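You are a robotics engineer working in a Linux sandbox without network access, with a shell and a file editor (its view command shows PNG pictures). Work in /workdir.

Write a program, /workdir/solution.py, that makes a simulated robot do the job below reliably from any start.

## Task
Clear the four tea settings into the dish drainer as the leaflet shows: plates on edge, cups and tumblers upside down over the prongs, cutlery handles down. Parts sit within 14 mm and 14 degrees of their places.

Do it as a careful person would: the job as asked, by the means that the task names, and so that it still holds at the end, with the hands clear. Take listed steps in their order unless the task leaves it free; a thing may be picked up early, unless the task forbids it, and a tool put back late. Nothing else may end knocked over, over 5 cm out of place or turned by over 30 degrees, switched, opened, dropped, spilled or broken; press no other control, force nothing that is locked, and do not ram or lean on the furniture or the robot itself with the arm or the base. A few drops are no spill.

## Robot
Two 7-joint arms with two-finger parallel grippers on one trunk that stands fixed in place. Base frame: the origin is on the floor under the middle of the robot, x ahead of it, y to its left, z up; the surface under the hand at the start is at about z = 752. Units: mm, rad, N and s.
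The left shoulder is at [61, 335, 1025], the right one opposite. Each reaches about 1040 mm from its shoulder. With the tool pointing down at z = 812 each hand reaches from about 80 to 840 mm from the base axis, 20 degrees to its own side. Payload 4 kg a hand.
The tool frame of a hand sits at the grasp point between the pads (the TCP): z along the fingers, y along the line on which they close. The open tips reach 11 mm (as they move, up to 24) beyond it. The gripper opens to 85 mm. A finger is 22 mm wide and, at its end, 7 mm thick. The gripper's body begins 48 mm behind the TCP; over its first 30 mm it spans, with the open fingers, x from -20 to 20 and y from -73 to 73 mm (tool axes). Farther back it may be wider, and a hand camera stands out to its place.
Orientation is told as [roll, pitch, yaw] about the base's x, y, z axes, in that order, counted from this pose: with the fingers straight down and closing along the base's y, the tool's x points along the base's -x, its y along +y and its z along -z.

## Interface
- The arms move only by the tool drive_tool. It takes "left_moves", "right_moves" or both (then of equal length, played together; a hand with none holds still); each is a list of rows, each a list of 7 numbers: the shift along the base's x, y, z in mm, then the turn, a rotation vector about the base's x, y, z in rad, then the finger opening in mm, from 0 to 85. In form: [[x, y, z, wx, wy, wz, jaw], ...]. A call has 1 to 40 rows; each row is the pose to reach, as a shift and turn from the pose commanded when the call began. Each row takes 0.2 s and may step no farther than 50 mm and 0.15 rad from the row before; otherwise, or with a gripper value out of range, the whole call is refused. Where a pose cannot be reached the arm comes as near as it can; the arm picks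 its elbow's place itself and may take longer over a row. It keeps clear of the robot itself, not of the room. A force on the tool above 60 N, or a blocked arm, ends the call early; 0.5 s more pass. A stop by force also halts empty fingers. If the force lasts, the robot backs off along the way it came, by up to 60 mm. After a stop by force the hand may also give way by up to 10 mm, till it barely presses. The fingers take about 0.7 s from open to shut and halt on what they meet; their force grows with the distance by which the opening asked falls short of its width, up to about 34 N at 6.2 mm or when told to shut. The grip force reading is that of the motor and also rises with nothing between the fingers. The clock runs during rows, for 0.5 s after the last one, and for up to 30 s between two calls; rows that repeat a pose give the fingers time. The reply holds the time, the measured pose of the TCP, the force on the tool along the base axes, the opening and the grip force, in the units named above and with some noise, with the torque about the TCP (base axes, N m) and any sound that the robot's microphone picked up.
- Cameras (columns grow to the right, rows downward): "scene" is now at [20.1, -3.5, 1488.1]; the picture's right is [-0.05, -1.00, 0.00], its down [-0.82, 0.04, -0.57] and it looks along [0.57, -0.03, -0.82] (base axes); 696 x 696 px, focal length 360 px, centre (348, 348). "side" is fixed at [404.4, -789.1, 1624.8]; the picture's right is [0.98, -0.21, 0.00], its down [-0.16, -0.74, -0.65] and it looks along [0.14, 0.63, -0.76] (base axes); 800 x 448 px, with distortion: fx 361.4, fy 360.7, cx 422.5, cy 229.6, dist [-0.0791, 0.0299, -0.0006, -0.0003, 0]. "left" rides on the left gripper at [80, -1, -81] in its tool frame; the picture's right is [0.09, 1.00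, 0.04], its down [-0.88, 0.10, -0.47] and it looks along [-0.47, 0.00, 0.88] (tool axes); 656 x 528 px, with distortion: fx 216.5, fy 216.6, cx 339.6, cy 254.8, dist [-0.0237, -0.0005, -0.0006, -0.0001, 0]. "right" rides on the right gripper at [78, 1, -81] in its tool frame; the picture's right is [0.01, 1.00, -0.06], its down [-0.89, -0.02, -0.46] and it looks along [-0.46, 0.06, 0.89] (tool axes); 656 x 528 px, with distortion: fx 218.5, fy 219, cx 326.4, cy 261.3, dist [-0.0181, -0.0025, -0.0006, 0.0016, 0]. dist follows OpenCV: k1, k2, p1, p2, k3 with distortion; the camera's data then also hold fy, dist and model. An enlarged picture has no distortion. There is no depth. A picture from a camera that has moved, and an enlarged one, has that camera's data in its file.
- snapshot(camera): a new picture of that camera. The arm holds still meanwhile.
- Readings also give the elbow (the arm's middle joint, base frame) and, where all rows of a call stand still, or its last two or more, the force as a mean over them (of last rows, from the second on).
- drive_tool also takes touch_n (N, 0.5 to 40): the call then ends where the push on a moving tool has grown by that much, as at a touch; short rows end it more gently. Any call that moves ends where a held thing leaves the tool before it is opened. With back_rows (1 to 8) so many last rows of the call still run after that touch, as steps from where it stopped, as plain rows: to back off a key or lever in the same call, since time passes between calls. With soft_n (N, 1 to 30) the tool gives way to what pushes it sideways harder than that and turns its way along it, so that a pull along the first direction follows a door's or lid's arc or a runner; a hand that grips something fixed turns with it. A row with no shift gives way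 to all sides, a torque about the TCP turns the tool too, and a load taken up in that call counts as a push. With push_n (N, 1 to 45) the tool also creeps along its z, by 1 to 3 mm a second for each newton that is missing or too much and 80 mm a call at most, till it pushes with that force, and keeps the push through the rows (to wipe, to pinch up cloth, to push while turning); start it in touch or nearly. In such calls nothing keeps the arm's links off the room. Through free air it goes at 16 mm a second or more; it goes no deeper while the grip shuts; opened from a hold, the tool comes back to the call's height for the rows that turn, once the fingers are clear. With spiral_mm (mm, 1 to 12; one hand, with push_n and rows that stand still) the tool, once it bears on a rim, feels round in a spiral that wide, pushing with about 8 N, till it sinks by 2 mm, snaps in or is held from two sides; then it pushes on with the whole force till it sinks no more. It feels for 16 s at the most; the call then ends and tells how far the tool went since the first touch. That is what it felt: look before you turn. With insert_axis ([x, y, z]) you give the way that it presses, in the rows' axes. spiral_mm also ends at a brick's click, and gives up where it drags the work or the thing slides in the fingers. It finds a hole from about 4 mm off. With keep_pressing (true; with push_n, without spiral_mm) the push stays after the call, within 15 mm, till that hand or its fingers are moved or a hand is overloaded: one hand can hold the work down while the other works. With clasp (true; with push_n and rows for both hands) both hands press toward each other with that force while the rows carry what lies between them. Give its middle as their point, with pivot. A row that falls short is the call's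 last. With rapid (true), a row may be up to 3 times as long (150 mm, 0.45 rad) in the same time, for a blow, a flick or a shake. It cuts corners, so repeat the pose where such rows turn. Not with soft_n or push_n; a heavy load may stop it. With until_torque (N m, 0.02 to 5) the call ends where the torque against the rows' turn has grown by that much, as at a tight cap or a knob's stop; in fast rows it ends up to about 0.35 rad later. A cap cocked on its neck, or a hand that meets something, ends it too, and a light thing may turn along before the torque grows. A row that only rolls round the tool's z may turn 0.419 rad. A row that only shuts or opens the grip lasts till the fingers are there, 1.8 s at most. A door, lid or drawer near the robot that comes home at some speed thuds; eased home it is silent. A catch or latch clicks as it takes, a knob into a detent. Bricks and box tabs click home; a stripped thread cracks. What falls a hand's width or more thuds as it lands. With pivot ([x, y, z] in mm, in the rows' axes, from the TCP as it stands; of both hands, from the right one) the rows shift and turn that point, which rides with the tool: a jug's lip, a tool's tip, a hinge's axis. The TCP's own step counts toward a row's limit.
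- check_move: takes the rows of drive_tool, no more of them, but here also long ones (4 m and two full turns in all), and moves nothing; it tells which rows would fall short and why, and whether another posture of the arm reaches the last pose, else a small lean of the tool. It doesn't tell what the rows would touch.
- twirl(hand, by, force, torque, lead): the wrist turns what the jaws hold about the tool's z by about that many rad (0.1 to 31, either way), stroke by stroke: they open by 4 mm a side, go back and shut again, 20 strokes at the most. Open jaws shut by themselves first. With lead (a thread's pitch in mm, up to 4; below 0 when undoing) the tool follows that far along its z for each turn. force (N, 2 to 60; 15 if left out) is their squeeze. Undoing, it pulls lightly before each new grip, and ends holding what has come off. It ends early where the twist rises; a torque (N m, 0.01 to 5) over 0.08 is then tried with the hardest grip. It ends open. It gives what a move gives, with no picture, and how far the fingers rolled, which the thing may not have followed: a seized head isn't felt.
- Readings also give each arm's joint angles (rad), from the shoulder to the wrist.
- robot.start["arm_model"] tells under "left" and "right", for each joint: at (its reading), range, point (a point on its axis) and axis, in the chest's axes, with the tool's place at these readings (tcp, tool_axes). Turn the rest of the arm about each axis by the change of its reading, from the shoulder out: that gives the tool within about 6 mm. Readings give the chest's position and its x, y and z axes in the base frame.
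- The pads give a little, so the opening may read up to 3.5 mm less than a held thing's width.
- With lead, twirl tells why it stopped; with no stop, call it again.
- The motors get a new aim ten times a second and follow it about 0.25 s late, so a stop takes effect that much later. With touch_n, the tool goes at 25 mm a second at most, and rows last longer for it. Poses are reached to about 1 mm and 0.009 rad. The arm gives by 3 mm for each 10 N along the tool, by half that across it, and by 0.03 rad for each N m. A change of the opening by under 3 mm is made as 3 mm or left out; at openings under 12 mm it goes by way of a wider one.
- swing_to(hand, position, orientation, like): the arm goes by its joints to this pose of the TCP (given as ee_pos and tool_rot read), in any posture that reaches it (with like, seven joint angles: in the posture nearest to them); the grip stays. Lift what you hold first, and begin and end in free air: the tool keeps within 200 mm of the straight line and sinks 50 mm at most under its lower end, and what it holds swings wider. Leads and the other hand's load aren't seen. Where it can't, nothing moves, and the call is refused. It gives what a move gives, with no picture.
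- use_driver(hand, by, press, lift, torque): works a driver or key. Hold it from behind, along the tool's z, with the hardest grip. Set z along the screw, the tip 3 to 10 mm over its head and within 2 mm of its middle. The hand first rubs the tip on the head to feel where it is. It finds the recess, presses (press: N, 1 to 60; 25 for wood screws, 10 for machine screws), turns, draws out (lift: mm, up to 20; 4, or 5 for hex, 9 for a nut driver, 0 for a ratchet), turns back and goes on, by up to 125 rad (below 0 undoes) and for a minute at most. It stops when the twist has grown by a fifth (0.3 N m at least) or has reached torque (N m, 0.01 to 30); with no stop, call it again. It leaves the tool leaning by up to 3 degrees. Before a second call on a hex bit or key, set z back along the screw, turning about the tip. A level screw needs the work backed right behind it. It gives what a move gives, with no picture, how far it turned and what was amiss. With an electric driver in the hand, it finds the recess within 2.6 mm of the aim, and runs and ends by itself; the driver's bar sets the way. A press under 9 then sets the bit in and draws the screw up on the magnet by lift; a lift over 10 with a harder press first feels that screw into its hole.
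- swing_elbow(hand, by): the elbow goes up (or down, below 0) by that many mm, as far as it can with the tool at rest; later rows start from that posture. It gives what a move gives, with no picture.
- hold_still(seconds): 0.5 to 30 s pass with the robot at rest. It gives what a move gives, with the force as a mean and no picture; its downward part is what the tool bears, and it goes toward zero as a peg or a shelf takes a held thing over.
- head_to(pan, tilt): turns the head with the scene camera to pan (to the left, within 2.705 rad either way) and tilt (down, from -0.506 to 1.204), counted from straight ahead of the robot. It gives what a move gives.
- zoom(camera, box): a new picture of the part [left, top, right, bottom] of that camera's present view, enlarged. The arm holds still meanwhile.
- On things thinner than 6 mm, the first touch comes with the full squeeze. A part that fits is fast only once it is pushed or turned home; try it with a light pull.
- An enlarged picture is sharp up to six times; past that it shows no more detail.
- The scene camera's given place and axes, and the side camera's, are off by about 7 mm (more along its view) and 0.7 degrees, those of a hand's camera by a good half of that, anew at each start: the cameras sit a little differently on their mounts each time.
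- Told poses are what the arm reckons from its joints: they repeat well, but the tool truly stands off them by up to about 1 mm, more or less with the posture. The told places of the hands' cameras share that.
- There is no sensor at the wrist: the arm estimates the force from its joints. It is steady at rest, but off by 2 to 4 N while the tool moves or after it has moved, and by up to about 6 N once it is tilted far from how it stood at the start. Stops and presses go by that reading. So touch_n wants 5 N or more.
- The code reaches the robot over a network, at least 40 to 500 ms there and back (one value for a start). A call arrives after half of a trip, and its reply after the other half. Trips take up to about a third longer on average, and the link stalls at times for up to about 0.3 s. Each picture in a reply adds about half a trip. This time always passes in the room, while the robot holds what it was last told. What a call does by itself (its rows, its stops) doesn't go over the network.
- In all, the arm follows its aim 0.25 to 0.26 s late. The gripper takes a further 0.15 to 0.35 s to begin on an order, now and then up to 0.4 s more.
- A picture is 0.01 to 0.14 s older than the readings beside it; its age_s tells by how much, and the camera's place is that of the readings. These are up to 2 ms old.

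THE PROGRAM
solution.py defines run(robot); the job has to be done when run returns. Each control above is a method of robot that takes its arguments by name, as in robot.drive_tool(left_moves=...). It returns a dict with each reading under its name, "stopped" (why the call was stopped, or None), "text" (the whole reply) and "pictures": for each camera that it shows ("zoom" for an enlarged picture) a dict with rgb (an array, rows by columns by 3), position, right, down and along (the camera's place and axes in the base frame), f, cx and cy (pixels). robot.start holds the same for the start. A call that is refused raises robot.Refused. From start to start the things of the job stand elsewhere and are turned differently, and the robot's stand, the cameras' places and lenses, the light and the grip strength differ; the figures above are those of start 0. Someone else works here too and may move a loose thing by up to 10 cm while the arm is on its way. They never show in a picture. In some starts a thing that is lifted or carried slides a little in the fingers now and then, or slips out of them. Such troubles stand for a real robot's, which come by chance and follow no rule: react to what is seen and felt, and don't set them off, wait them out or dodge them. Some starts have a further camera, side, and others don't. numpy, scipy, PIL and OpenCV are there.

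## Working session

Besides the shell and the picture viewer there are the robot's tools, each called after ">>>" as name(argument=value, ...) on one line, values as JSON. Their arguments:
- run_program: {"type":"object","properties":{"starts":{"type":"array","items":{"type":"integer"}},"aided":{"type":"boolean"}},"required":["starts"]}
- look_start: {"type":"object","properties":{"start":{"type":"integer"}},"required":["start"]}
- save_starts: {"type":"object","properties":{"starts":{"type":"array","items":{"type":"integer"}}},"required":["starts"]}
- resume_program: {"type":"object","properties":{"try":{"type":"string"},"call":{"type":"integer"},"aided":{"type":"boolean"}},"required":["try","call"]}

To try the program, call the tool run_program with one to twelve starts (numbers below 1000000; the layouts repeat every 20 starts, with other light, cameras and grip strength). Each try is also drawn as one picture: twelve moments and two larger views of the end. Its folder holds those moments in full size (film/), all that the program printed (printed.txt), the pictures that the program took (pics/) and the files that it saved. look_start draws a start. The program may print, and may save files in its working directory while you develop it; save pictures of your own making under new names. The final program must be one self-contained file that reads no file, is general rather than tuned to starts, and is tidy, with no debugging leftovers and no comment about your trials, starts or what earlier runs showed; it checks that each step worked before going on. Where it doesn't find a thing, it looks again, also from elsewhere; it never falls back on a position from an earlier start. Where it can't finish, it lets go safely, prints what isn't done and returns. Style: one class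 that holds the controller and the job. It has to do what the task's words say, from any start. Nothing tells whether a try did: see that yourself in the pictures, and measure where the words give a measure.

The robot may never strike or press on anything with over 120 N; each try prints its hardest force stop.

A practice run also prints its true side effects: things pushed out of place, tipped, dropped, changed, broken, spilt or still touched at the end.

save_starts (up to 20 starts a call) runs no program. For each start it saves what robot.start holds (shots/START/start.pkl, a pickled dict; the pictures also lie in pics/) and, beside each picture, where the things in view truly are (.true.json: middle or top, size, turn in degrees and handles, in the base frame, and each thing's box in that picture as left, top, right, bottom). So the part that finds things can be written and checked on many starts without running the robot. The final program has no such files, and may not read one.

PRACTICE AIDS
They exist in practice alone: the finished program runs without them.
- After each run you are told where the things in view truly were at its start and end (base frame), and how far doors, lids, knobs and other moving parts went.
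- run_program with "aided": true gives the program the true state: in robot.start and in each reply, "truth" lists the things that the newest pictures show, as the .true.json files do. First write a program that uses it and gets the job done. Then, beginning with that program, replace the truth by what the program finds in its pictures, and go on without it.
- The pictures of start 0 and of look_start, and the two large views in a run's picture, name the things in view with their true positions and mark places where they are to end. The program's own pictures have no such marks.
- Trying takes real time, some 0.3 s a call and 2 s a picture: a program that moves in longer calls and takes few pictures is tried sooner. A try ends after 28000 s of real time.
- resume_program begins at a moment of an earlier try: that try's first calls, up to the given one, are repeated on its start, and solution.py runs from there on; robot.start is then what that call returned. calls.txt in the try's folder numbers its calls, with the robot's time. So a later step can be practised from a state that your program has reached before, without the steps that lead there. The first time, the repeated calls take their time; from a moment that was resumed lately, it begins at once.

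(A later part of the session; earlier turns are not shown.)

```bash
cd /workdir && cat src/f_handle.py
```

```text
    # ------------------------------------------------------------- grips and places

    @cache
    def grips(self, kind):
        """The ways to hold a thing: the tool's pose in the thing's frame, the width, the opening and a cost."""
        s, grips = self.scale, []

        def add(style, tips, z, y, width, jaw, cost, **more):
            for flip in (1, -1):
                tool = pose(np.array(tips) - self.tip(width) * z, axes(z, flip * np.cross(y, z)))
                grips.append(Record(style=style, tool=tool, width=width, jaw=jaw, cost=cost, **more))

        if kind in CUTLERY:
            end, width, _ = s * CUTLERY[kind].max(0)
            for roll, tilt, at, depth, jaw in product(range(0, 360, 90), (0, -12, 12, -24, 24),
                                                      (-12, -3, -21, 6, -33, -45), (10, 7.5, 5, 2, -1), (19, 14)):
                _, y, z = (turn(EX, roll * DEG) @ turn(EY, tilt * DEG) @ DOWN).T
                tips = (at, 0, np.interp(at, *CUTLERY[kind].T[::2])) + (depth + 0.5) * z
                add("handle" if depth > 6 else "shallow", tips, z, y, 4 if roll % 180 else 6, jaw,
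                    abs(tilt) / 20 + abs(at + 12) / 15 + (10 - depth) / 3 + (19 - jaw) / 8)
            for roll in range(-60, 61, 20) if kind == "spoon" else ():
                add("bowl", (end - 30, 0, 0), -EX, turn(EX, roll * DEG) @ EZ, 8, 22 + abs(roll) / 6, 3 + abs(roll) / 60)
            for tilt in (0, -15, 15, -30, 30):
                z = turn(EY, tilt * DEG) @ -EX
                for jaw, depth in product((44, 2 * width + 10), (9, -8 if kind == "fork" else 3)):
                    add("head", (end - 21, 0, -2 if kind == "fork" else 2.5) + depth * z, z, EY, 2 * width, jaw,
                        abs(tilt) / 15 + (44 - jaw) / 10 + (9 - depth) / 3)
        elif kind in VESSELS:
            (mouth, height), foot = s * np.array(ROUND[kind].mouth), s * ROUND[kind].foot[0]
            ends = (("mouth", height - 13, mouth + 0.3, 0), ("foot", 15, foot + 1.3, 180))
            for (style, level, radius, flip), spin, tilt in product(ends, range(0, 180, 15), range(-90, 91, 15)):
                y = heading(spin * DEG)
                z = turn(y, (flip + tilt) * DEG) @ -EZ
                if (kind == "tumbler" or 45 <= spin <= 135) and (style == "mouth" or abs(tilt) <= 45):
                    for play, depth in ((20, 10), (20, 5), (12, 10), (7, 5)):
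                        add(style, level * EZ + depth * z, z, y, 2 * radius, 2 * radius + play,
                            min((tilt / 25) ** 2, 3) + (20 - play) / 8 + (10 - depth) / 3)
        else:
            for spin in np.arange(0, 360, 10) * DEG:
                out = heading(spin)
                y, z = self.brim_axes(out, BRIM_SLOPE)
                add("brim", self.pinch_point(out) + self.tip(4) * z, z, y, 4, 18, 0.0)
                for tilt, jaw in ((45 * DEG, 22), (60 * DEG, 22), (72 * DEG, 34), (84 * DEG, 34)):
                    y, z = self.brim_axes(out, tilt)
                    depth = (15.5 - 10 * np.cos(tilt)) / np.sin(tilt) + self.tip(4) - self.tip(jaw)
                    add("rim", s * (74.7 * out + 17 * EZ) - (jaw / 2 - 2) * y + depth * z, z, y, 4, jaw,
                        (tilt / DEG - 52) ** 2 / 500, out=out, tilt=tilt)
        return grips

    @staticmethod
    def brim_axes(out, tilt):
        """For fingers that come at a plate's rim at this tilt: the way to the lower one and the way they point."""
        return np.sin(tilt) * out - np.cos(tilt) * EZ, -np.cos(tilt) * out - np.sin(tilt) * EZ

    def pinch_point(self, out, short=0.0):
        """Where the TCP is on a plate whose brim lies flat between the pads."""
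        y, z = self.brim_axes(out, BRIM_SLOPE)
        return 9.3 * EZ + 13.1 * y - (self.scale * 74.7 + 13.3 + short) * z

    def places(self, kind, spins=(0,)):
        """The poses in which a thing is to end, for each of its four places and each turn about its axis."""
        s = self.scale
        if kind in CUTLERY:
            spots = [(u - OFFSET_IN_HOLE, HOLE_V[kind], HOLE_FLOOR + CUTLERY[kind][-1, 0]) for u in HOLE_U]
            rotation = axes(-EX, EZ)
        elif kind == "plate":
            spots, rotation = [(u - 9.3, SLOT_V, SLOT_Z) for u in SLOT_U], axes(EX, EZ)
        else:
            spots, rotation = [(PRONG_U[kind], v, RACK_FLOOR + ROUND[kind].mouth[1]) for v in PRONG_V], axes(-EZ, EX)
        return self.rack @ pose(s * np.array(spots)[:, None], rotation @ turn(EZ, spins))

    def free_places(self, kind):
        return sorted({0, 1, 2, 3} - {thing.place for thing in self.things if thing.kind == kind})

    def free_place(self, hand, kind):
        """The place to fill next: holes from the hand's own side, slots from the left, prongs from the far end."""
        return self.free_places(kind)[-1 if hand == "right" and kind in CUTLERY else 0]

    def placing_ways(self, hand, thing, grip, width, least=2.0):
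        """The ways down to the next free place for a thing held like this, and their costs."""
        kind = thing.kind
        spins = np.arange(0, 360, 10) * DEG if kind in ("plate", "tumbler") else np.zeros(1)
        tools = self.places(kind, spins)[self.free_place(hand, kind)] @ inverse(grip)
        depth = self.scale * (HOLE_TOP - HOLE_FLOOR if kind in CUTLERY else 78 if kind == "plate"
                              else PRONG_TOP[kind] - RACK_FLOOR)
        heights = (depth + (60 if kind in VESSELS else 85), depth + 12, 0)
        ways = np.stack([moved(tools, height * EZ) for height in heights], 1)
        gaps = self.hand_gap(hand, tools, width + 9, self.solids(thing))
        lean = np.arccos(np.clip(-tools[:, 2, 2], -1, 1))
        costs = np.maximum(0, 10 - gaps) / 3 + 2 * lean ** 2
        return ways, np.where((gaps > least) & (lean < 55 * DEG), costs, np.inf)

    # ------------------------------------------------------------------ picking up

    def plan_pick(self, hand, thing):
        grips = self.grips(thing.kind)
        grips = [grip for grip in grips if (thing.pose @ grip.tool)[2, 2] < -0.6
                 and (grip.style != "rim" or thing.pose[2, 2] > 0.8)]
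        if not grips:
            return None
        tools = thing.pose @ np.array([grip.tool for grip in grips])
        near = tools @ pose((0, 0, -42 if thing.kind in VESSELS else -26))
        costs = [grip.cost for grip in grips] + 4 * (1 + tools[:, 2, 2]) * (thing.kind != "plate")
        jaws, solids = np.array([grip.jaw for grip in grips]), self.solids(thing)
        support = [solid for solid in solids if self.gap(thing.pose[None, :3, 3], 0, [solid]) < 1]
        others = [solid for solid in solids if not any(solid is part for part in support)]
        for jaw in set(jaws):
            same = jaws == jaw
            gaps = np.minimum(*(self.hand_gap(hand, poses[same], jaw, others) for poses in (tools, near)))
            touching = (gaps < 1) | (self.hand_gap(hand, tools[same], jaw, support) < 0)
            wanted = 1 if thing.kind in CUTLERY else 14
            costs[same] += np.where(touching, np.inf, np.maximum(0, wanted - gaps) / 3)
        if thing.kind in CUTLERY:
            between_tips = carry(tools, list(product((-10, 0, 10), range(-8, 9, 4), [self.tip(4) - 3])))
            costs[self.gap(between_tips, 2.5, self.rack_solids()) < 0] = np.inf
        if thing.kind == "cup":
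            placing = self.placing_ways(hand, thing, inverse(tools) @ thing.pose, grips[0].width)[1]
            costs += np.minimum(placing, 6) * [grip.style == "foot" for grip in grips]
        lifted = moved(tools, np.array([self.lift(thing, grip)[-1] for grip in grips]))
        plan = self.choose(hand, np.stack([moved(near, 55 * EZ), near, tools, lifted], 1), costs)
        if plan:
            plan.grip = grips[plan.index]
        return plan

    def pick(self, thing):
        """Picks a thing up and returns the hand that holds it."""
        hand = thing.picker or self.nearer_hand(self.middle(thing))
        for again in (False, True):
            plan = self.plan_pick(hand, thing) or self.plan_pick(OTHER[hand], thing)
            if not plan and thing.last is not None:
                self.forget(thing)
            hand = required(plan, f"no hand gets at a {thing.kind}").hand
            change = difference(self.aim[hand], plan.way[0])
            if not again or length(change[:3]) > 25 or length(change[3:]) > 0.3:
                self.empty(hand)
                self.travel(plan)
                self.drive(hand, self.aim[hand])
                self.check_place(hand, thing)
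        grip = plan.grip
        self.log("pick", hand, grip.style, "cost %.1f" % plan.cost, "z", plan.way[2][:3, 2], "jaw %.0f" % grip.jaw, plan.q)  # DEBUG
        self.grip(hand, grip.jaw, rest=0)
        self.drive(hand, thing.pose @ grip.tool @ inverse(plan.way[2]) @ plan.way[1], stride=25, rest=1)
        self.check_place(hand, thing)
        target = thing.pose @ grip.tool
        if length(target[:3, 3] - plan.way[2][:3, 3]) > 12 or not self.descend(hand, target):
            self.drive(hand, *plan.way[1::-1])
            raise RuntimeError(f"the fingers did not get round a {thing.kind}")
        if grip.style == "shallow":
            self.drive(hand, moved(target, -7 * EZ), stride=2, touch_n=7)
            self.drive(hand, moved(self.tool(hand), 0.7 * EZ))
        width = self.grip(hand, 0)
        self.log("gripped %.1f" % width, "want %.1f" % grip.width, self.state[hand + "_force"])  # DEBUG
        if width < grip.width - 4 or width < 2 or (grip.style != "rim" and width > grip.width + 4):
            self.grip(hand, grip.jaw)
            self.drive(hand, *plan.way[1::-1])
            self.forget(thing)
            raise RuntimeError(f"the grip missed a {thing.kind}")
        tool = self.aim[hand]
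        rising = moved(tool, np.array(self.lift(thing, grip)))
        thing.grip = self.pinched(grip) if grip.style in ("rim", "bowl") else inverse(tool) @ thing.pose
        thing.width, thing.place, self.held[hand] = grip.width, None, thing
        self.drive(hand, *rising[:-1], stride=12)
        self.drive(hand, rising[-1], stride=30)
        return hand

    def check_place(self, hand, thing):
        """Looks at a thing that the hand is about to take, and at its neighbours."""
        known = [other for other in self.things if other.pose is not None]
        cameras = [hand] + ["scene"] * self.is_in_drainer(thing)
        self.review([self.look(camera, self.middle(thing), 130 if thing.kind == "plate" else 90)
                     for camera in cameras], thing)
        for other in known:
            if other.pose is None:
                raise RuntimeError(f"a {other.kind} is no longer where it was")

    def descend(self, hand, *targets):
        """Goes gently through poses; tells whether the tool got to the last one before it touched anything."""
        self.drive(hand, *targets, stride=5, touch_n=8)
        return length(self.tool(hand)[:3, 3] - targets[-1][:3, 3]) < 2.8

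    @staticmethod
    def lift(thing, grip):
        """The shifts that lift a thing; a lying plate first rises about its far side till it is between the pads."""
        shifts = [4 * EZ]
        if grip.style == "rim":
            shifts = [125 * (np.sin(a) * EZ + (np.cos(a) - 1) * thing.pose[:3, :3] @ grip.out)
                      for a in np.linspace(0, grip.tilt - 20 * DEG, 5)[1:]]
        return shifts + [shifts[-1] + 12 * EZ, shifts[-1] + 95 * EZ]

    def pinched(self, grip):
        """The pose in the tool frame into which the pads turn a plate by its rim or a spoon by its bowl."""
        if grip.style == "bowl":
            return inverse(pose(grip.tool[:3, 3], axes(-EX, grip.tool[1, 0] * EY)))
        z = self.brim_axes(grip.out, BRIM_SLOPE)[1]
        return inverse(pose(self.pinch_point(grip.out, -10 * (grip.tilt > 80 * DEG)), axes(z, grip.tool[:3, 0])))

    def look_at(self, thing, *cameras):
        return [self.look(camera, self.middle(thing), 70 if thing.kind in VESSELS else 100) for camera in cameras]

    def measure_grip(self, hand, cameras):
        """The pose in the tool frame in which the cameras and the head show the held thing."""
        thing = self.held[hand]
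        kind, expected = thing.kind, thing.pose
        pads = self.tool(hand) @ pose((0, 0, self.tip(thing.width) - 9))
        changes = product(range(-10, 11, 5), [0], range(-8, 13, 4), (-0.08, 0, 0.08), np.arange(-14, 15) * 5 * DEG, [0])
        slid = pads @ nudged(np.eye(4), np.array(list(changes))) @ inverse(pads) @ expected
        turns, trust = (0.016, 0.06, 0.015), 0.15
        if thing.last is not None and kind != "plate":
            rolls = np.arange(0, 360, 30 if kind in CUTLERY else 180) * DEG
            slid = self.rolled(kind, slid[:, None], rolls, (inverse(expected) @ pads)[0, 3])
            turns, trust = (0.06, 0.06, 0.06), 0.04
        self.refit(self.look_at(thing, *cameras, "scene"), thing,
                   self.freedom(kind, expected, (2.5, 0.6, 2.5), turns, pads), slid, trust)
        return inverse(self.tool(hand)) @ self.nearest_twin(kind, thing.pose, expected)

    def check_grip(self, hand, *cameras):
        """Corrects how a held thing sits in the fingers; a large turn spoils the plan that was made for it."""
        thing = self.held[hand]
        # A slide has to show against a second background too.
        for aside in (0, 12):
            self.drive(hand, moved(self.aim[hand], aside * (EZ - self.rack[:3, 0])))
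            grip = self.measure_grip(hand, cameras)
            change = difference(thing.grip, grip)
            if length(change[:3]) < 7 and length(change[3:]) < 7 * DEG:
                break
        thing.grip, thing.pose = grip, self.tool(hand) @ grip
        required(length(change[3:]) < 15 * DEG, f"a {thing.kind} has turned in the fingers")

    # ---------------------------------------------------------------- handing over

    def receiving_grips(self, giver):
        """Up to three grips for the other hand that keep clear of the giver, each with its plan for the place."""
        thing, taker = self.held[giver], OTHER[giver]
        balls = self.hand_balls(giver, thing.width + 14)
        giving = carry(inverse(thing.grip), balls[:, :3])
        clear, offers, chosen = [], [], []
        for grip in self.grips(thing.kind):
            if grip.style in ("head", "foot") and grip.jaw > grip.width + 15:
                own = self.hand_balls(taker, grip.jaw)
                apart = length(carry(grip.tool, own[:, :3])[:, None] - giving, axis=2) - own[:, 3:] - balls[:, 3]
                if apart.min() > 3:
                    clear.append(Record(**dict(vars(grip), cost=grip.cost + max(0, 16 - apart.min()) / 6)))
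        clear = sorted(clear, key=lambda grip: grip.cost)[:160]
        for grip in clear:
            ways, costs = self.placing_ways(taker, thing, inverse(grip.tool), grip.width)
            offers += [(grip, way, cost + grip.cost) for way, cost in zip(ways, costs) if np.isfinite(cost)]
        while offers and len(chosen) < 3:
            grips, ways, costs = zip(*offers)
            plan = self.choose(taker, ways, costs, effort=0.0)
            if not plan:
                break
            chosen.append((grips[plan.index], plan))
            offers = [offer for offer in offers if offer[0] is not grips[plan.index]]
        return chosen or [(grip, Record(cost=0.0, q=self.joints(taker))) for grip in clear[:3]]

    def meeting_at(self, spot, giver, grip, placing):
        """The best way for both hands to meet over a spot, as low as they can, with the taker in this grip."""
        thing, taker = self.held[giver], OTHER[giver]
        giving, back = inverse(thing.grip), pose((0, 0, -70))
        tools = {giver: np.array([giving, giving @ back]), taker: np.array([grip.tool @ back, grip.tool])}
        across = SIDE[giver] * (grip.tool[:3, 2] - giving[:3, 2])
        centre = pose(self.scale * middle_of(thing.kind), axes(across, giving[:3, 1]))
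        yaw, tilt, roll = np.transpose(list(product((0, -25 * SIDE[giver]), (0, -25, 25), range(0, 360, 30)))) * DEG
        poses = pose(spot + 150 * EZ, turn(EZ, yaw) @ turn(EX, tilt) @ turn(EY, roll) @ axes(EY, EX)) @ inverse(centre)
        solids, low = self.solids(), np.ones(len(poses), bool)
        for rise in (0, 40, 40, 35, 35):
            poses[low, 2, 3] += rise
            gaps = [self.hand_gap(hand, poses[low, None] @ tools[hand], 70, solids).min(1) for hand in HANDS]
            low[low] = np.min(gaps + [self.gap(poses[low, None, :3, 3], 60, solids)], 0) < 35
        poses, postures = poses[~low], {}
        sideways = np.abs((poses @ giving)[:, :3, 1] @ unit(spot + 200 * EZ - self.lens["scene"]["position"]))
        costs = placing.cost + (poses[:, 2, 3] - spot[2] - 150) / 70
        costs += 8 * np.maximum(0, 0.5 - sideways) * (thing.kind in CUTLERY)
        for hand in HANDS:
            postures[hand], more = self.best_postures(hand, poses[:, None] @ tools[hand], 1.0)
            costs += more
        costs += 0.6 * np.abs(postures[taker] - placing.q).max(1)
        costs += np.where(self.gap_between_arms(giver, postures[giver], postures[taker], 45) < 60, np.inf, 0)
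        return [Record(cost=costs[k], grip=grip,
                       plans={hand: Record(hand=hand, way=poses[k] @ tools[hand], q=postures[hand][k])
                              for hand in HANDS})
                for k in np.argsort(costs)[:1] if np.isfinite(costs[k])]

    def plan_meeting(self, giver):
        """Plans a hand-over, beside the drainer if that can be: what falls between its pegs can't be got out."""
        offers, meetings = self.receiving_grips(giver), []
        for order, (u, v) in enumerate(((335, 30), (320, -60), (250, -60), (0, -60))):
            spot = carry(self.rack, (-SIDE[giver] * u, v, 0))
            meetings += [meeting for offer in offers for meeting in self.meeting_at(spot, giver, *offer)]
            if any(meeting.cost < 7 + 2 * order for meeting in meetings):
                break
        if not meetings:
            raise RuntimeError(f"a {self.held[giver].kind} can't be passed to the other hand")
        return min(meetings, key=lambda meeting: meeting.cost + self.variety * self.random.random())

    def hand_over(self, giver):
        """Passes the held thing to the other hand, which takes it by the end that is to be on top."""
        thing, taker = self.held[giver], OTHER[giver]
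        meeting = self.plan_meeting(giver)
        grip = meeting.grip
        self.log("meet cost %.1f" % meeting.cost, carry(inverse(self.rack), meeting.plans[taker].way[1][:3, 3]).round(), meeting.plans[giver].q, meeting.plans[taker].q)  # DEBUG
        self.empty(taker)
        self.travel(meeting.plans[giver])
        self.travel(meeting.plans[taker], alone=True)
        self.drive(taker, self.aim[taker])
        self.check_grip(giver, giver, taker)
        target = self.nearest_twin(thing.kind, thing.pose, meeting.plans[taker].way[1] @ inverse(grip.tool)) @ grip.tool
        self.drive(taker, target @ pose((0, 0, -36)), jaw=grip.jaw, stride=12)
        reached = self.descend(taker, target)
        width = self.grip(taker, 0) if reached else 0
        self.log("taken %.1f" % width, "want %.1f" % grip.width, self.state[taker + "_force"], self.state[giver + "_force"])  # DEBUG
        if abs(width - grip.width) > 4:
            self.grip(taker, grip.jaw)
            self.drive(taker, meeting.plans[taker].way[0])
            raise RuntimeError(f"the {taker} hand did not get hold of a {thing.kind}")
        self.held[giver], self.held[taker] = None, thing
        thing.grip, thing.width, thing.last = inverse(self.tool(taker)) @ thing.pose, grip.width, None
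        self.grip(giver, self.opening(giver) + 14)
        self.drive(giver, self.aim[giver] @ pose((0, 0, -70)), stride=25)
        return taker

    @staticmethod
    def nearest_twin(kind, frame, other):
        """A thing's pose; for one that is round all over, turned about its axis to be nearest to another."""
        return pose(frame[:3, 3], axes(frame[:3, 2], other[:3, 0])) if kind in ("plate", "tumbler") else frame
```

```bash
cd /workdir && cat src/g_place.py
```

```text
    # --------------------------------------------------------------------- placing

    def plan_place(self, hand):
        thing = self.held[hand]
        return self.choose(hand, *self.placing_ways(hand, thing, thing.grip, thing.width, least=-1.0))

    def way_in(self, kind, goal, height):
        """The poses by which a thing goes from this height down into its place."""
        above, right = moved(goal, height * EZ), self.rack[:3, 0]
        if kind in VESSELS:
            return np.array([above, goal])
        if kind == "plate":
            return moved(above, np.array([-3 * right, -3 * right - 24 * EZ, -32 * EZ, (2 - height) * EZ]))
        # Cutlery ends leaning on the hole's rim already, so that it does not topple and roll when let go.
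        end = self.scale * CUTLERY[kind][0]
        rim = pose((end[0] + self.scale * (HOLE_TOP - HOLE_FLOOR)) * EX)
        leaning = rim @ pose(self.scale * PLAY_IN_HOLE[kind] * EZ, turn(EY, -LEAN_IN_HOLE[kind])) @ inverse(rim)
        over_hole = carry(above, (end[0], 0, -OFFSET_IN_HOLE)) - carry(above @ leaning, end)
        return np.array([moved(above @ leaning, over_hole), goal @ leaning])

    def set_down(self, hand, *way, doubt=6.0):
        """Lowers the held thing through poses, creeps on till it rests, and takes the push off it."""
        if self.descend(hand, *way[:-1], moved(way[-1], doubt * EZ)):
            self.drive(hand, moved(way[-1], -(doubt + 2) * EZ), stride=1, touch_n=6)
        self.log("touched", self.tool(hand)[2, 3] - way[-1][2, 3], self.state[hand + "_force"])  # DEBUG
        self.drive(hand, moved(self.tool(hand), 0.5 * EZ))

    def place(self, hand, plan):
        """Lowers the held thing into its place, lets go and looks how it sits."""
        thing = self.held[hand]
        kind, goal = thing.kind, plan.way[2] @ thing.grip
        self.log("place", hand, self.free_place(hand, kind), "cost %.1f" % plan.cost, "z", plan.way[2][:3, 2], plan.q)  # DEBUG
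        self.travel(plan)
        self.drive(hand, plan.way[1], stride=25)
        try:
            self.check_grip(hand, hand)
            self.check_drainer(hand)
            way = self.way_in(kind, goal, plan.way[1][2, 3] - plan.way[2][2, 3]) @ inverse(thing.grip)
            self.drive(hand, way[0])
            self.set_down(hand, *way[1:])
            self.log("seated at %.1f" % (thing.pose[2, 3] - goal[2, 3]), self.state[hand + "_force"])  # DEBUG
            if thing.pose[2, 3] - goal[2, 3] > 14:
                thing.last = self.middle(thing)
                self.drive(hand, way[0], stride=25)
                raise RuntimeError(f"a {kind} did not go down into its place")
        except RuntimeError:
            self.drive(hand, moved(self.aim[hand], 70 * EZ), stride=25)
            raise
        thing.place = self.free_place(hand, kind)
        self.let_go(hand)
        if kind in ROUND:
            thing.pose = goal
        self.check_seat(hand, thing)

    def let_go(self, hand):
        self.held[hand] = None
        self.grip(hand, self.opening(hand) + 9)
        self.drive(hand, self.aim[hand] @ pose((0, 0, -35)), stride=18)
        self.drive(hand, moved(self.aim[hand], 45 * EZ))

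    def is_seated(self, thing, place, lenience=1.0):
        goal = self.places(thing.kind)[place, 0]
        shift = self.middle(thing) - carry(goal, self.scale * middle_of(thing.kind))
        twist = difference(self.nearest_twin(thing.kind, goal, thing.pose), thing.pose)[3:]
        length(shift) < 40 and self.log("SEAT", thing.kind, place, shift @ self.rack[:3, :3], twist @ self.rack[:3, :3] / DEG)  # DEBUG
        trust = (1, 1, ROLL_TRUST.get(thing.kind, 1))
        return max(length(shift) / SEATED_MM, length(twist * trust) / SEATED_RAD) < lenience

    def loose_poses(self, thing):
        """Rough poses that a thing may have taken in its place."""
        if thing.kind in CUTLERY:
            tries = product([0], (-6, 0, 6), (-9, -3, 3), np.arange(0, 360, 20) * DEG, *[np.arange(-3, 4) / 10] * 2)
            tries = np.array(list(tries))
            spun = nudged(pose(rotation=turn(EX, tries[:, 3])), tries * [1, 1, 1, 0, 1, 1])
            return self.places(thing.kind)[thing.place, 0] @ spun
        centre = pose(self.scale * middle_of(thing.kind))
        play = (-14, -7, 0, 7, 14)
        shifts = ([0], [0], play) if thing.kind == "plate" else (play, play, [0])
        tries = np.array(list(product(*shifts, *[np.arange(-3, 4) * 0.08] * 2, [0])))
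        return thing.pose @ centre @ nudged(np.eye(4), tries) @ inverse(centre)

    def check_seat(self, hand, thing, lenience=1.0):
        """Measures how a thing sits in its place, from more sides if in doubt; one that sits badly is to do again."""
        views, expected = [], thing.pose
        for sight in ((0.0, 0.2), *SIGHTS[1:]):
            views.append(self.look_from_above(hand, self.middle(thing) + 20 * EZ, 240, 100, sight))
            views += self.look_at(thing, "scene")
            thing.pose = expected
            freedom = self.freedom(thing.kind, thing.pose, (3, 3, 1), (0.04, 0.04, 0.1 * (thing.kind in CUTLERY)))
            seen = self.refit(views, thing, freedom, self.loose_poses(thing)) > FOUND
            if seen and self.is_seated(thing, thing.place, lenience):
                return
        thing.place, thing.last = None, self.middle(thing)
        if not seen:
            self.forget(thing)
        raise RuntimeError(f"a {thing.kind} does not sit in its place")

    def plan_rest(self, hand, picker):
        """Plans to set the held thing on a free spot of the table near the picker, as level as the grip allows."""
        thing, solids = self.held[hand], self.solids()
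        spots = carry(self.rack, list(product(range(-440, 441, 20), range(-100, 161, 20), [0])))
        room = self.gap(spots[:, None] + 15 * EZ, 0, solids[1:])
        fitness = (np.minimum(room, 75 if thing.kind in VESSELS else 95) / 5
                   - length(spots - self.arm[picker].points[0], axis=1) / 200)
        chosen = []
        for k in np.argsort(-fitness):
            if room[k] > 30 and len(chosen) < 8 and all(length(spots[k] - spots[j]) > 70 for j in chosen):
                chosen.append(k)
        hinge, balls = thing.grip[1, :3], self.load_balls(thing)
        ways, costs = [], []
        flips = (0, 180, 90, 270) if thing.kind in CUTLERY else (0, 180) if thing.kind in VESSELS else (0,)
        for flip, tilt, spin in product(flips, range(-90, 91, 10), range(0, 360, 30)):
            rotation = turn(EZ, spin * DEG) @ turn(EX, flip * DEG) @ turn(hinge, tilt * DEG)
            tool = pose(rotation=rotation) @ inverse(thing.grip)
            points = carry(tool, balls[:, :3])
            tools = moved(tool, spots[chosen] - np.r_[points.mean(0)[:2], (points[:, 2] - balls[:, 3]).min()])
            ways += list(moved(tools[:, None], np.outer((90, 8, -9), EZ)))
            costs += list(abs(tilt) / (1 if thing.kind in VESSELS else 4) + 2 * flips.index(flip) - fitness[chosen])
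        free = self.hand_gap(hand, np.array(ways)[:, 1], thing.width + 9, solids) > 12
        return self.choose(hand, ways, np.where(free, costs, np.inf))

    def put_down(self, hand):
        """Sets the held thing on the table, to be taken afresh so that the other hand comes to place it."""
        thing = self.held[hand]
        picker = hand if thing.kind in CUTLERY else OTHER[hand]
        plan = required(self.plan_rest(hand, picker), f"there is no room to put a {thing.kind} down")
        self.log("put down", hand, thing.kind, carry(inverse(self.rack), plan.way[2][:3, 3]), (plan.way[2] @ thing.grip)[2, :3])  # DEBUG
        self.travel(plan)
        self.drive(hand, plan.way[1], stride=25)
        self.set_down(hand, plan.way[2], doubt=12)
        self.forget(thing)
        thing.picker = picker
        self.let_go(hand)

    def empty(self, hand):
        """Makes sure that the hand holds nothing, and lets its next move open it."""
        if self.held[hand]:
            self.put_down(hand)
        self.jaw[hand] = 85.0

    # --------------------------------------------------------------------- the job

    def holder(self, thing):
        return next((hand for hand in HANDS if self.held[hand] is thing), None)

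    def is_covered(self, plate):
        return any(thing.kind in CUTLERY and self.is_waiting(thing)
                   and length(self.middle(thing) - self.middle(plate)) < 80 for thing in self.things)

    def stow(self, thing):
        """Takes a thing to its place, by way of the other hand if need be."""
        if thing.kind == "plate" and self.is_covered(thing):
            raise RuntimeError("cutlery still lies on a plate")
        for place in self.free_places(thing.kind):
            if not self.holder(thing) and self.is_seated(thing, place, 0.8):
                thing.place = place
                return
        hand = self.holder(thing) or self.pick(thing)
        plan = self.plan_place(hand)
        if not plan:
            hand = self.hand_over(hand)
            plan = self.plan_place(hand)
        if not plan:
            self.put_down(hand)
            raise RuntimeError(f"the {hand} hand does not reach the place for a {thing.kind}")
        self.place(hand, plan)

    def attempt(self, action, *arguments):
        """Does an action and tells whether it worked."""
        try:
            action(*arguments)
        except (RuntimeError, self.robot.Refused) as trouble:
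            print("Trouble:", trouble)
            self.log("TROUBLE", trouble); self.trouble(trouble)  # DEBUG
            return False
        return True

    def next_thing(self, kinds):
        """What to see to next: a held thing, a lost one, one that lies in the drainer, then the others in turn."""
        def rank(thing):
            if self.holder(thing) or thing.pose is None:
                return (-2 if self.holder(thing) else -1,)
            x, y, _ = thing.pose[:3, 3]
            return not self.is_in_drainer(thing), thing.tries // 3, KINDS.index(thing.kind), y < 0, x

        return min((thing for thing in self.things if thing.place is None and thing.tries < TRIES
                    and (thing.kind in kinds or thing.pose is None)), key=rank, default=None)

    def stow_all(self, kinds):
        """Stows all things of these kinds; one that keeps failing in the hand is put down and taken afresh."""
        failures = 0
        while thing := self.next_thing(kinds):
            self.log("=====", thing.kind, thing.tries)  # DEBUG
            self.variety = np.clip(thing.tries / 2 - 0.5, 0, 2.5)
            worked = self.attempt(self.search if thing.pose is None else self.stow, thing)
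            thing.tries += not worked
            failures = failures + 1 if self.holder(thing) else 0
            if failures > 2 or (failures and thing.tries >= TRIES):
                self.attempt(self.put_down, self.holder(thing))

    def inspect(self, kinds, lenience):
        """Looks again at the stowed things of these kinds; those that have left their places are to do again."""
        hand = "right" if kinds[-1] in VESSELS else "left"
        stowed = [thing for thing in self.things if thing.kind in kinds and thing.place is not None]
        self.log("===== inspect")  # DEBUG
        self.attempt(self.park, OTHER[hand])
        for thing in sorted(stowed, key=lambda thing: (thing.kind, thing.place)):
            self.attempt(self.check_seat, hand, thing, lenience)

    def clear_table(self):
        """Takes the leaflet's steps in turn, and at last looks whether the cutlery has been shaken."""
        if any(self.attempt(self.take_bearings) for _ in range(3)):
            for kinds, lenience in zip(LEAFLET_STEPS + LEAFLET_STEPS[:1], (1.0, 1.0, 1.0, 1.3)):
                self.stow_all(kinds)
                self.inspect(kinds, lenience)
                self.stow_all(kinds)
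        self.finish()

    def finish(self):
        """Empties the hands, takes them clear and tells what is not done."""
        for hand in self.inner_first():
            any(self.attempt(self.empty, hand) for _ in range(3))
            self.attempt(self.park, hand)
        undone = [thing.kind for thing in self.things if thing.place is None]
        print("Not in the drainer: " + ", ".join(undone) if undone else "All four settings are in the drainer.")
```

```bash
cd /workdir && sh dev/l.sh 033s144 70 130 200; cat dev/l.sh
```

```text
 138 v39 refit fork 0.57 [484. 340. 772.] y15 t2 | err [-1. -0.4 0.9] y15 t9 [0. -0.3 4.9] d [0.5 0.1 0. -0. -0. -0.2]
 138 v39 refit spoon 0.65 [501. 301. 770.] y20 t2 | err [5.4 1.7 0.3] y21 t2 [-0.1 0.4 2.] d [-3.5 -0.2 0. -0. 0. 0.6]
 138 pick left handle cost 0.0 z [-0. -0. -1.] jaw 19
 142 v40 refit fork 0.56 [484. 340. 772.] y15 t2 | err [-1.2 -0.1 0.9] y15 t9 [-0.1 0. 4.9] d [-0.1 0.2 0. 0. 0. -0.4]
 142 v40 refit spoon 0.62 [497. 300. 770.] y20 t2 | err [1.2 1. 0.3] y21 t2 [-0. 0.2 2.] d [-4.2 -0.8 0. -0. -0. 0.2]
 146 gripped 6.5 want 6.0 
 149 meet cost 3.5 [-299. 25. 190.]
 162 v43 FIT spoon 0.57 [523. 345. 898.] y-91 t44 | err [-0.7 -0.7 -0.4] y-90 t45 [0.4 2.2 2.1] d [-0.4 0.2 -2.7 0.6 -0.2 -0.6] 0 0.56 0.59 0.53
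 170 taken 24.8 want 24.6 
 173 place right 3 cost 0.6 z [0. 0. -1.]
 179 v45 FIT spoon 0.46 [427. 41. 892.] y-47 t88 | err [0. -0.8 -1.3] y78 t90 [1.6 1.9 -0.] d [0.3 -0.6 0.2 1.7 1.6 -0.4] 0 0.46 0.44
 189 TROUBLE a spoon has rolled flat between the fingers
 189 place right 3 cost 0.9 z [-0. -0. -1.]
 195 v48 FIT spoon 0.41 [436. 48. 898.] y163 t88 | err [6.5 13.4 6.] y138 t82 [1.1 2. -0.] d [8.2 7.7 6.7 6.9 -3.3 -179.3] 1 0.35 0.56
 198 v50 FIT spoon 0.48 [429. 53. 908.] y86 t92 | err [0.8 5.8 3.9] y138 t82 [-3.7 1.7 -0.2] d [2.5 -0. 5.1 -1.2 0.1 1.6] 0 0.46 0.48
 207 touched 4.678266385485699 
 215 v53 FIT spoon 0.45 [419. 40. 820.] y125 t108 | err [-1.6 -6.6 1.8] y127 t68 [-1.2 2.4 -1.1] d [-8.8 -1. -5.7 -12.9 -12.8 -6.6] 1 0.50 0.50
 215 SEAT spoon 3 [-0.3 -8.1 -0.8] [10.6 -18.6 -7.]
 220 v55 FIT spoon 0.31 [428. 41. 825.] y100 t94 | err [7.2 -5.5 7.4] y127 t68 [-12.4 15.7 -4.9] d [0. 0. 0. 0. 0. 0.] 1 0.20 0.10 0.04 0.09
 225 v57 FIT spoon 0.37 [420. 40. 820.] y122 t111 | err [-1.1 -6.8 2.] y127 t68 [-1.5 1.1 -0.8] d [-8.3 -1.3 -5.4 -15.2 -10.9 1.5] 1 0.47 0.50 0.02 0.45 0.58 0.48
 225 SEAT spoon 3 [0.1 -7.7 -0.6] [8.6 -20.6 1.2]
 225 TROUBLE a spoon does not sit in its place
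 225 SEAT spoon 3 [0.1 -7.7 -0.6] [8.6 -20.6 1.2]
 234 v59 refit spoon 0.33 [420. 40. 820.] y122 t111 | err [-1.1 -6.8 2.] y127 t68 [-1.5 1.1 -0.8] d [0. 0. 0. 0. 0. 0.]
 234 TROUBLE a spoon is no longer where it was
 248 SEARCH spoon 67 [0.]
 258 SEARCH spoon 68 [8.6 6.8 9.8 6.1 7.2 6.3 6.4 7.3 6.3 8.4 6.9 6.3]
 258 SEARCH spoon 68 [0.]
 277 SEARCH spoon 69 [7.6 7.8 6.7 6.2 6.9 6.2 7.2 6.5 6.2 6.7 5.9 10.3]
 294 SEARCH spoon 70 [8.3 7.4 7.2 6.8 6.8 7.1 6.6 7.4 7.2 6.7 7. 7.6]
 306 SEARCH spoon 71 [7.6 5.9 5.9 6.4 6. 7.2 8. 8.8 5.5 5.4 5.7 6.7]
 320 SEARCH spoon 72 [6.6 6.3 5.9 6. 5.8 6. 4.5 5.4 4.3 4.8 5. 4.7]
 331 SEARCH spoon 73 [10.3 9.6 9.6 8.2 8.8 8.9 9.5 8.1 8.6 8.5 7.7 11.]
 341 SEARCH spoon 74 [8. 7.4 8.3 7.7 8.8 7.9 8.7 7.2 6.6 7.1 6.4 7.7]
 349 SEARCH spoon 75 [8.8 8. 7.4 8.4 7.4 6.7 6.8 6.9 7.4 7.7 6.9 6.3]
 358 SEARCH spoon 76 [8.1 8.8 7.7 7.2 7. 7. 8.3 7.4 7. 8.1 7.7 7.3]
 368 SEARCH spoon 77 [8. 7.9 6.9 6.5 6.4 6.2 7.4 6.1 7.9 6.3 7.1 6.2]
 381 SEARCH spoon 78 [5.7 5.1 4.9 6.1 4.7 6.6 3.9 5. 7.5 4.7 4.9 6.3]
 393 SEARCH spoon 79 [8.3 6.8 6.4 6. 8.1 6.1 5.9 8.6 6.4 6.6 5.8 5.9]
 403 SEARCH spoon 80 [6.4 5.3 4.5 6.7 6.9 4.7 4.7 6.8 6. 5.5 4.9 6.]
 413 SEARCH spoon 81 [5.4 6.6 8.8 5.8 7.8 7.3 10.7 7.7 4.6 8.3 7.9 7.2]
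 423 SEARCH spoon 82 [7.6 6. 6.3 6.6 5.9 6. 5.4 4.3 6.9 6.1 5.7 5.1]
 432 SEARCH spoon 83 [8.4 10.8 8.9 4.1 4.6 4.8 4.2 4.2 4. 6.9 4.1 6.7]
 441 SEARCH spoon 84 [8.1 6.8 6.4 7. 7.4 6.7 5.9 6.7 6.8 6.1 5.3 5.5]
 441 TROUBLE a spoon is nowhere to be seen
 455 SEARCH spoon 92 [0.]
 466 SEARCH spoon 93 [6. 4.6 5.5 6.5 7.2 5.7 5.8 5.5 5.4 5.5 5.8 5.6]
 466 SEARCH spoon 93 [0.]
 487 SEARCH spoon 94 [7.2 6.7 7.1 6.1 6.1 8.7 6.8 6.2 6.8 6. 5.7 6.4]
 503 SEARCH spoon 95 [9.1 9.1 7.7 6.8 6.2 7.2 7.6 6.2 5.4 6.6 6.4 5.6]
 515 SEARCH spoon 96 [7.5 6.8 6.3 7.1 6.6 6.3 6.8 4.9 6.8 8.6 6.6 6.9]
 529 SEARCH spoon 97 [6.3 7.8 5.7 6.2 5.8 5.4 6.3 5.2 7.8 5.5 6.1 5.2]
 540 SEARCH spoon 98 [10.5 9.6 9.3 8.6 8.9 8.6 8.3 8.7 9. 9. 8. 8.7]
 549 SEARCH spoon 99 [6.4 8.5 6.8 9.1 6.6 7.6 7. 6.2 6.8 6.1 6.5 11.]
 558 SEARCH spoon 100 [6.8 10.8 5.9 8.1 12.8 6.6 6.9 9. 6.2 11.7 6.2 6.2]
 567 SEARCH spoon 101 [8.5 7.8 7.4 7.7 7.9 7. 6.2 6.7 7.5 7.4 6.7 6.6]
 577 SEARCH spoon 102 [6.8 6. 7.2 6.3 6.6 6.9 7.3 6.2 6.2 6. 6.3 5.9]
 590 SEARCH spoon 103 [6.3 5.3 5.1 4.9 6.3 5.3 4.9 4.8 4.6 3.9 4.4 5.1]
 602 SEARCH spoon 104 [8.3 5.7 5.4 5.1 5.3 6. 5.7 6.2 6.4 5.5 5.4 5.8]
 612 SEARCH spoon 105 [7.9 6.8 4.6 6.4 8.8 4.4 4.9 8.6 5.3 6.1 5. 6.2]
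 622 SEARCH spoon 106 [8.4 4.8 7.7 9.9 6.1 6.6 7.8 4.8 8.6 5.4 6.9 7.6]
 632 SEARCH spoon 107 [8.1 6.9 6.2 6.4 6.5 7. 6.2 6.4 5.1 6. 6.2 5.4]
 642 SEARCH spoon 108 [7.5 13.1 4.9 4.6 3.7 9.6 4.5 4.4 4.7 4.5 4.5 4.]
 652 SEARCH spoon 109 [7.7 8.5 6.4 6.9 4.4 8.1 7.1 6.7 6.8 7.9 6.1 6.4]
 652 TROUBLE a spoon is nowhere to be seen
 661 v110 refit fork 0.74 [692. 353. 772.] y-27 t2 | err [-1.2 0.7 0.9] y-27 t9 [-0.3 -0.6 5.] d [-0.3 -0.7 0. 0. -0. -0.8]
 661 v110 refit spoon 0.82 [674. 314. 770.] y-27 t2 | err [0.5 -1.1 0.3] y-27 t2 [1.4 2.8 2.] d [0.5 -1.3 0. -0. 0. -0.2]
 661 pick left handle cost 0.0 z [-0. 0. -1.] jaw 19
 665 v111 refit fork 0.69 [692. 352. 772.] y-27 t2 | err [-1. 0.4 0.9] y-27 t9 [-0.4 -0.7 5.] d [0.3 -0.3 0. -0. -0. 0.1]
 665 v111 refit spoon 0.76 [675. 314. 770.] y-27 t2 | err [0.5 -1.1 0.3] y-27 t2 [1.4 2.9 2.] d [0. 0. 0. 0. -0. -0.1]
# l.sh RUN [lines] [from_time] [width]: short log
awk -v t=${3:-0} '$1>=t' /workdir/runs/$(echo $1 | sed s/s/_start/)/log.txt | grep -v -E "refit (plate|cup|tumbler) 0\.[4-9]|=====|changed by as much|drainer 0\.[5-9]|seated at" | sed -E 's/ +/ /g; s/\[ /[/g; s/ \]/]/g; s/^( [0-9]+ (pick|place|meet) [^]]*\]( jaw [0-9]+)?).*/\1/; s/^( [0-9]+ (gripped|taken|touched) [^[]*).*/\1/' | cut -c1-${4:-130} | uniq | head -${2:-30}
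```

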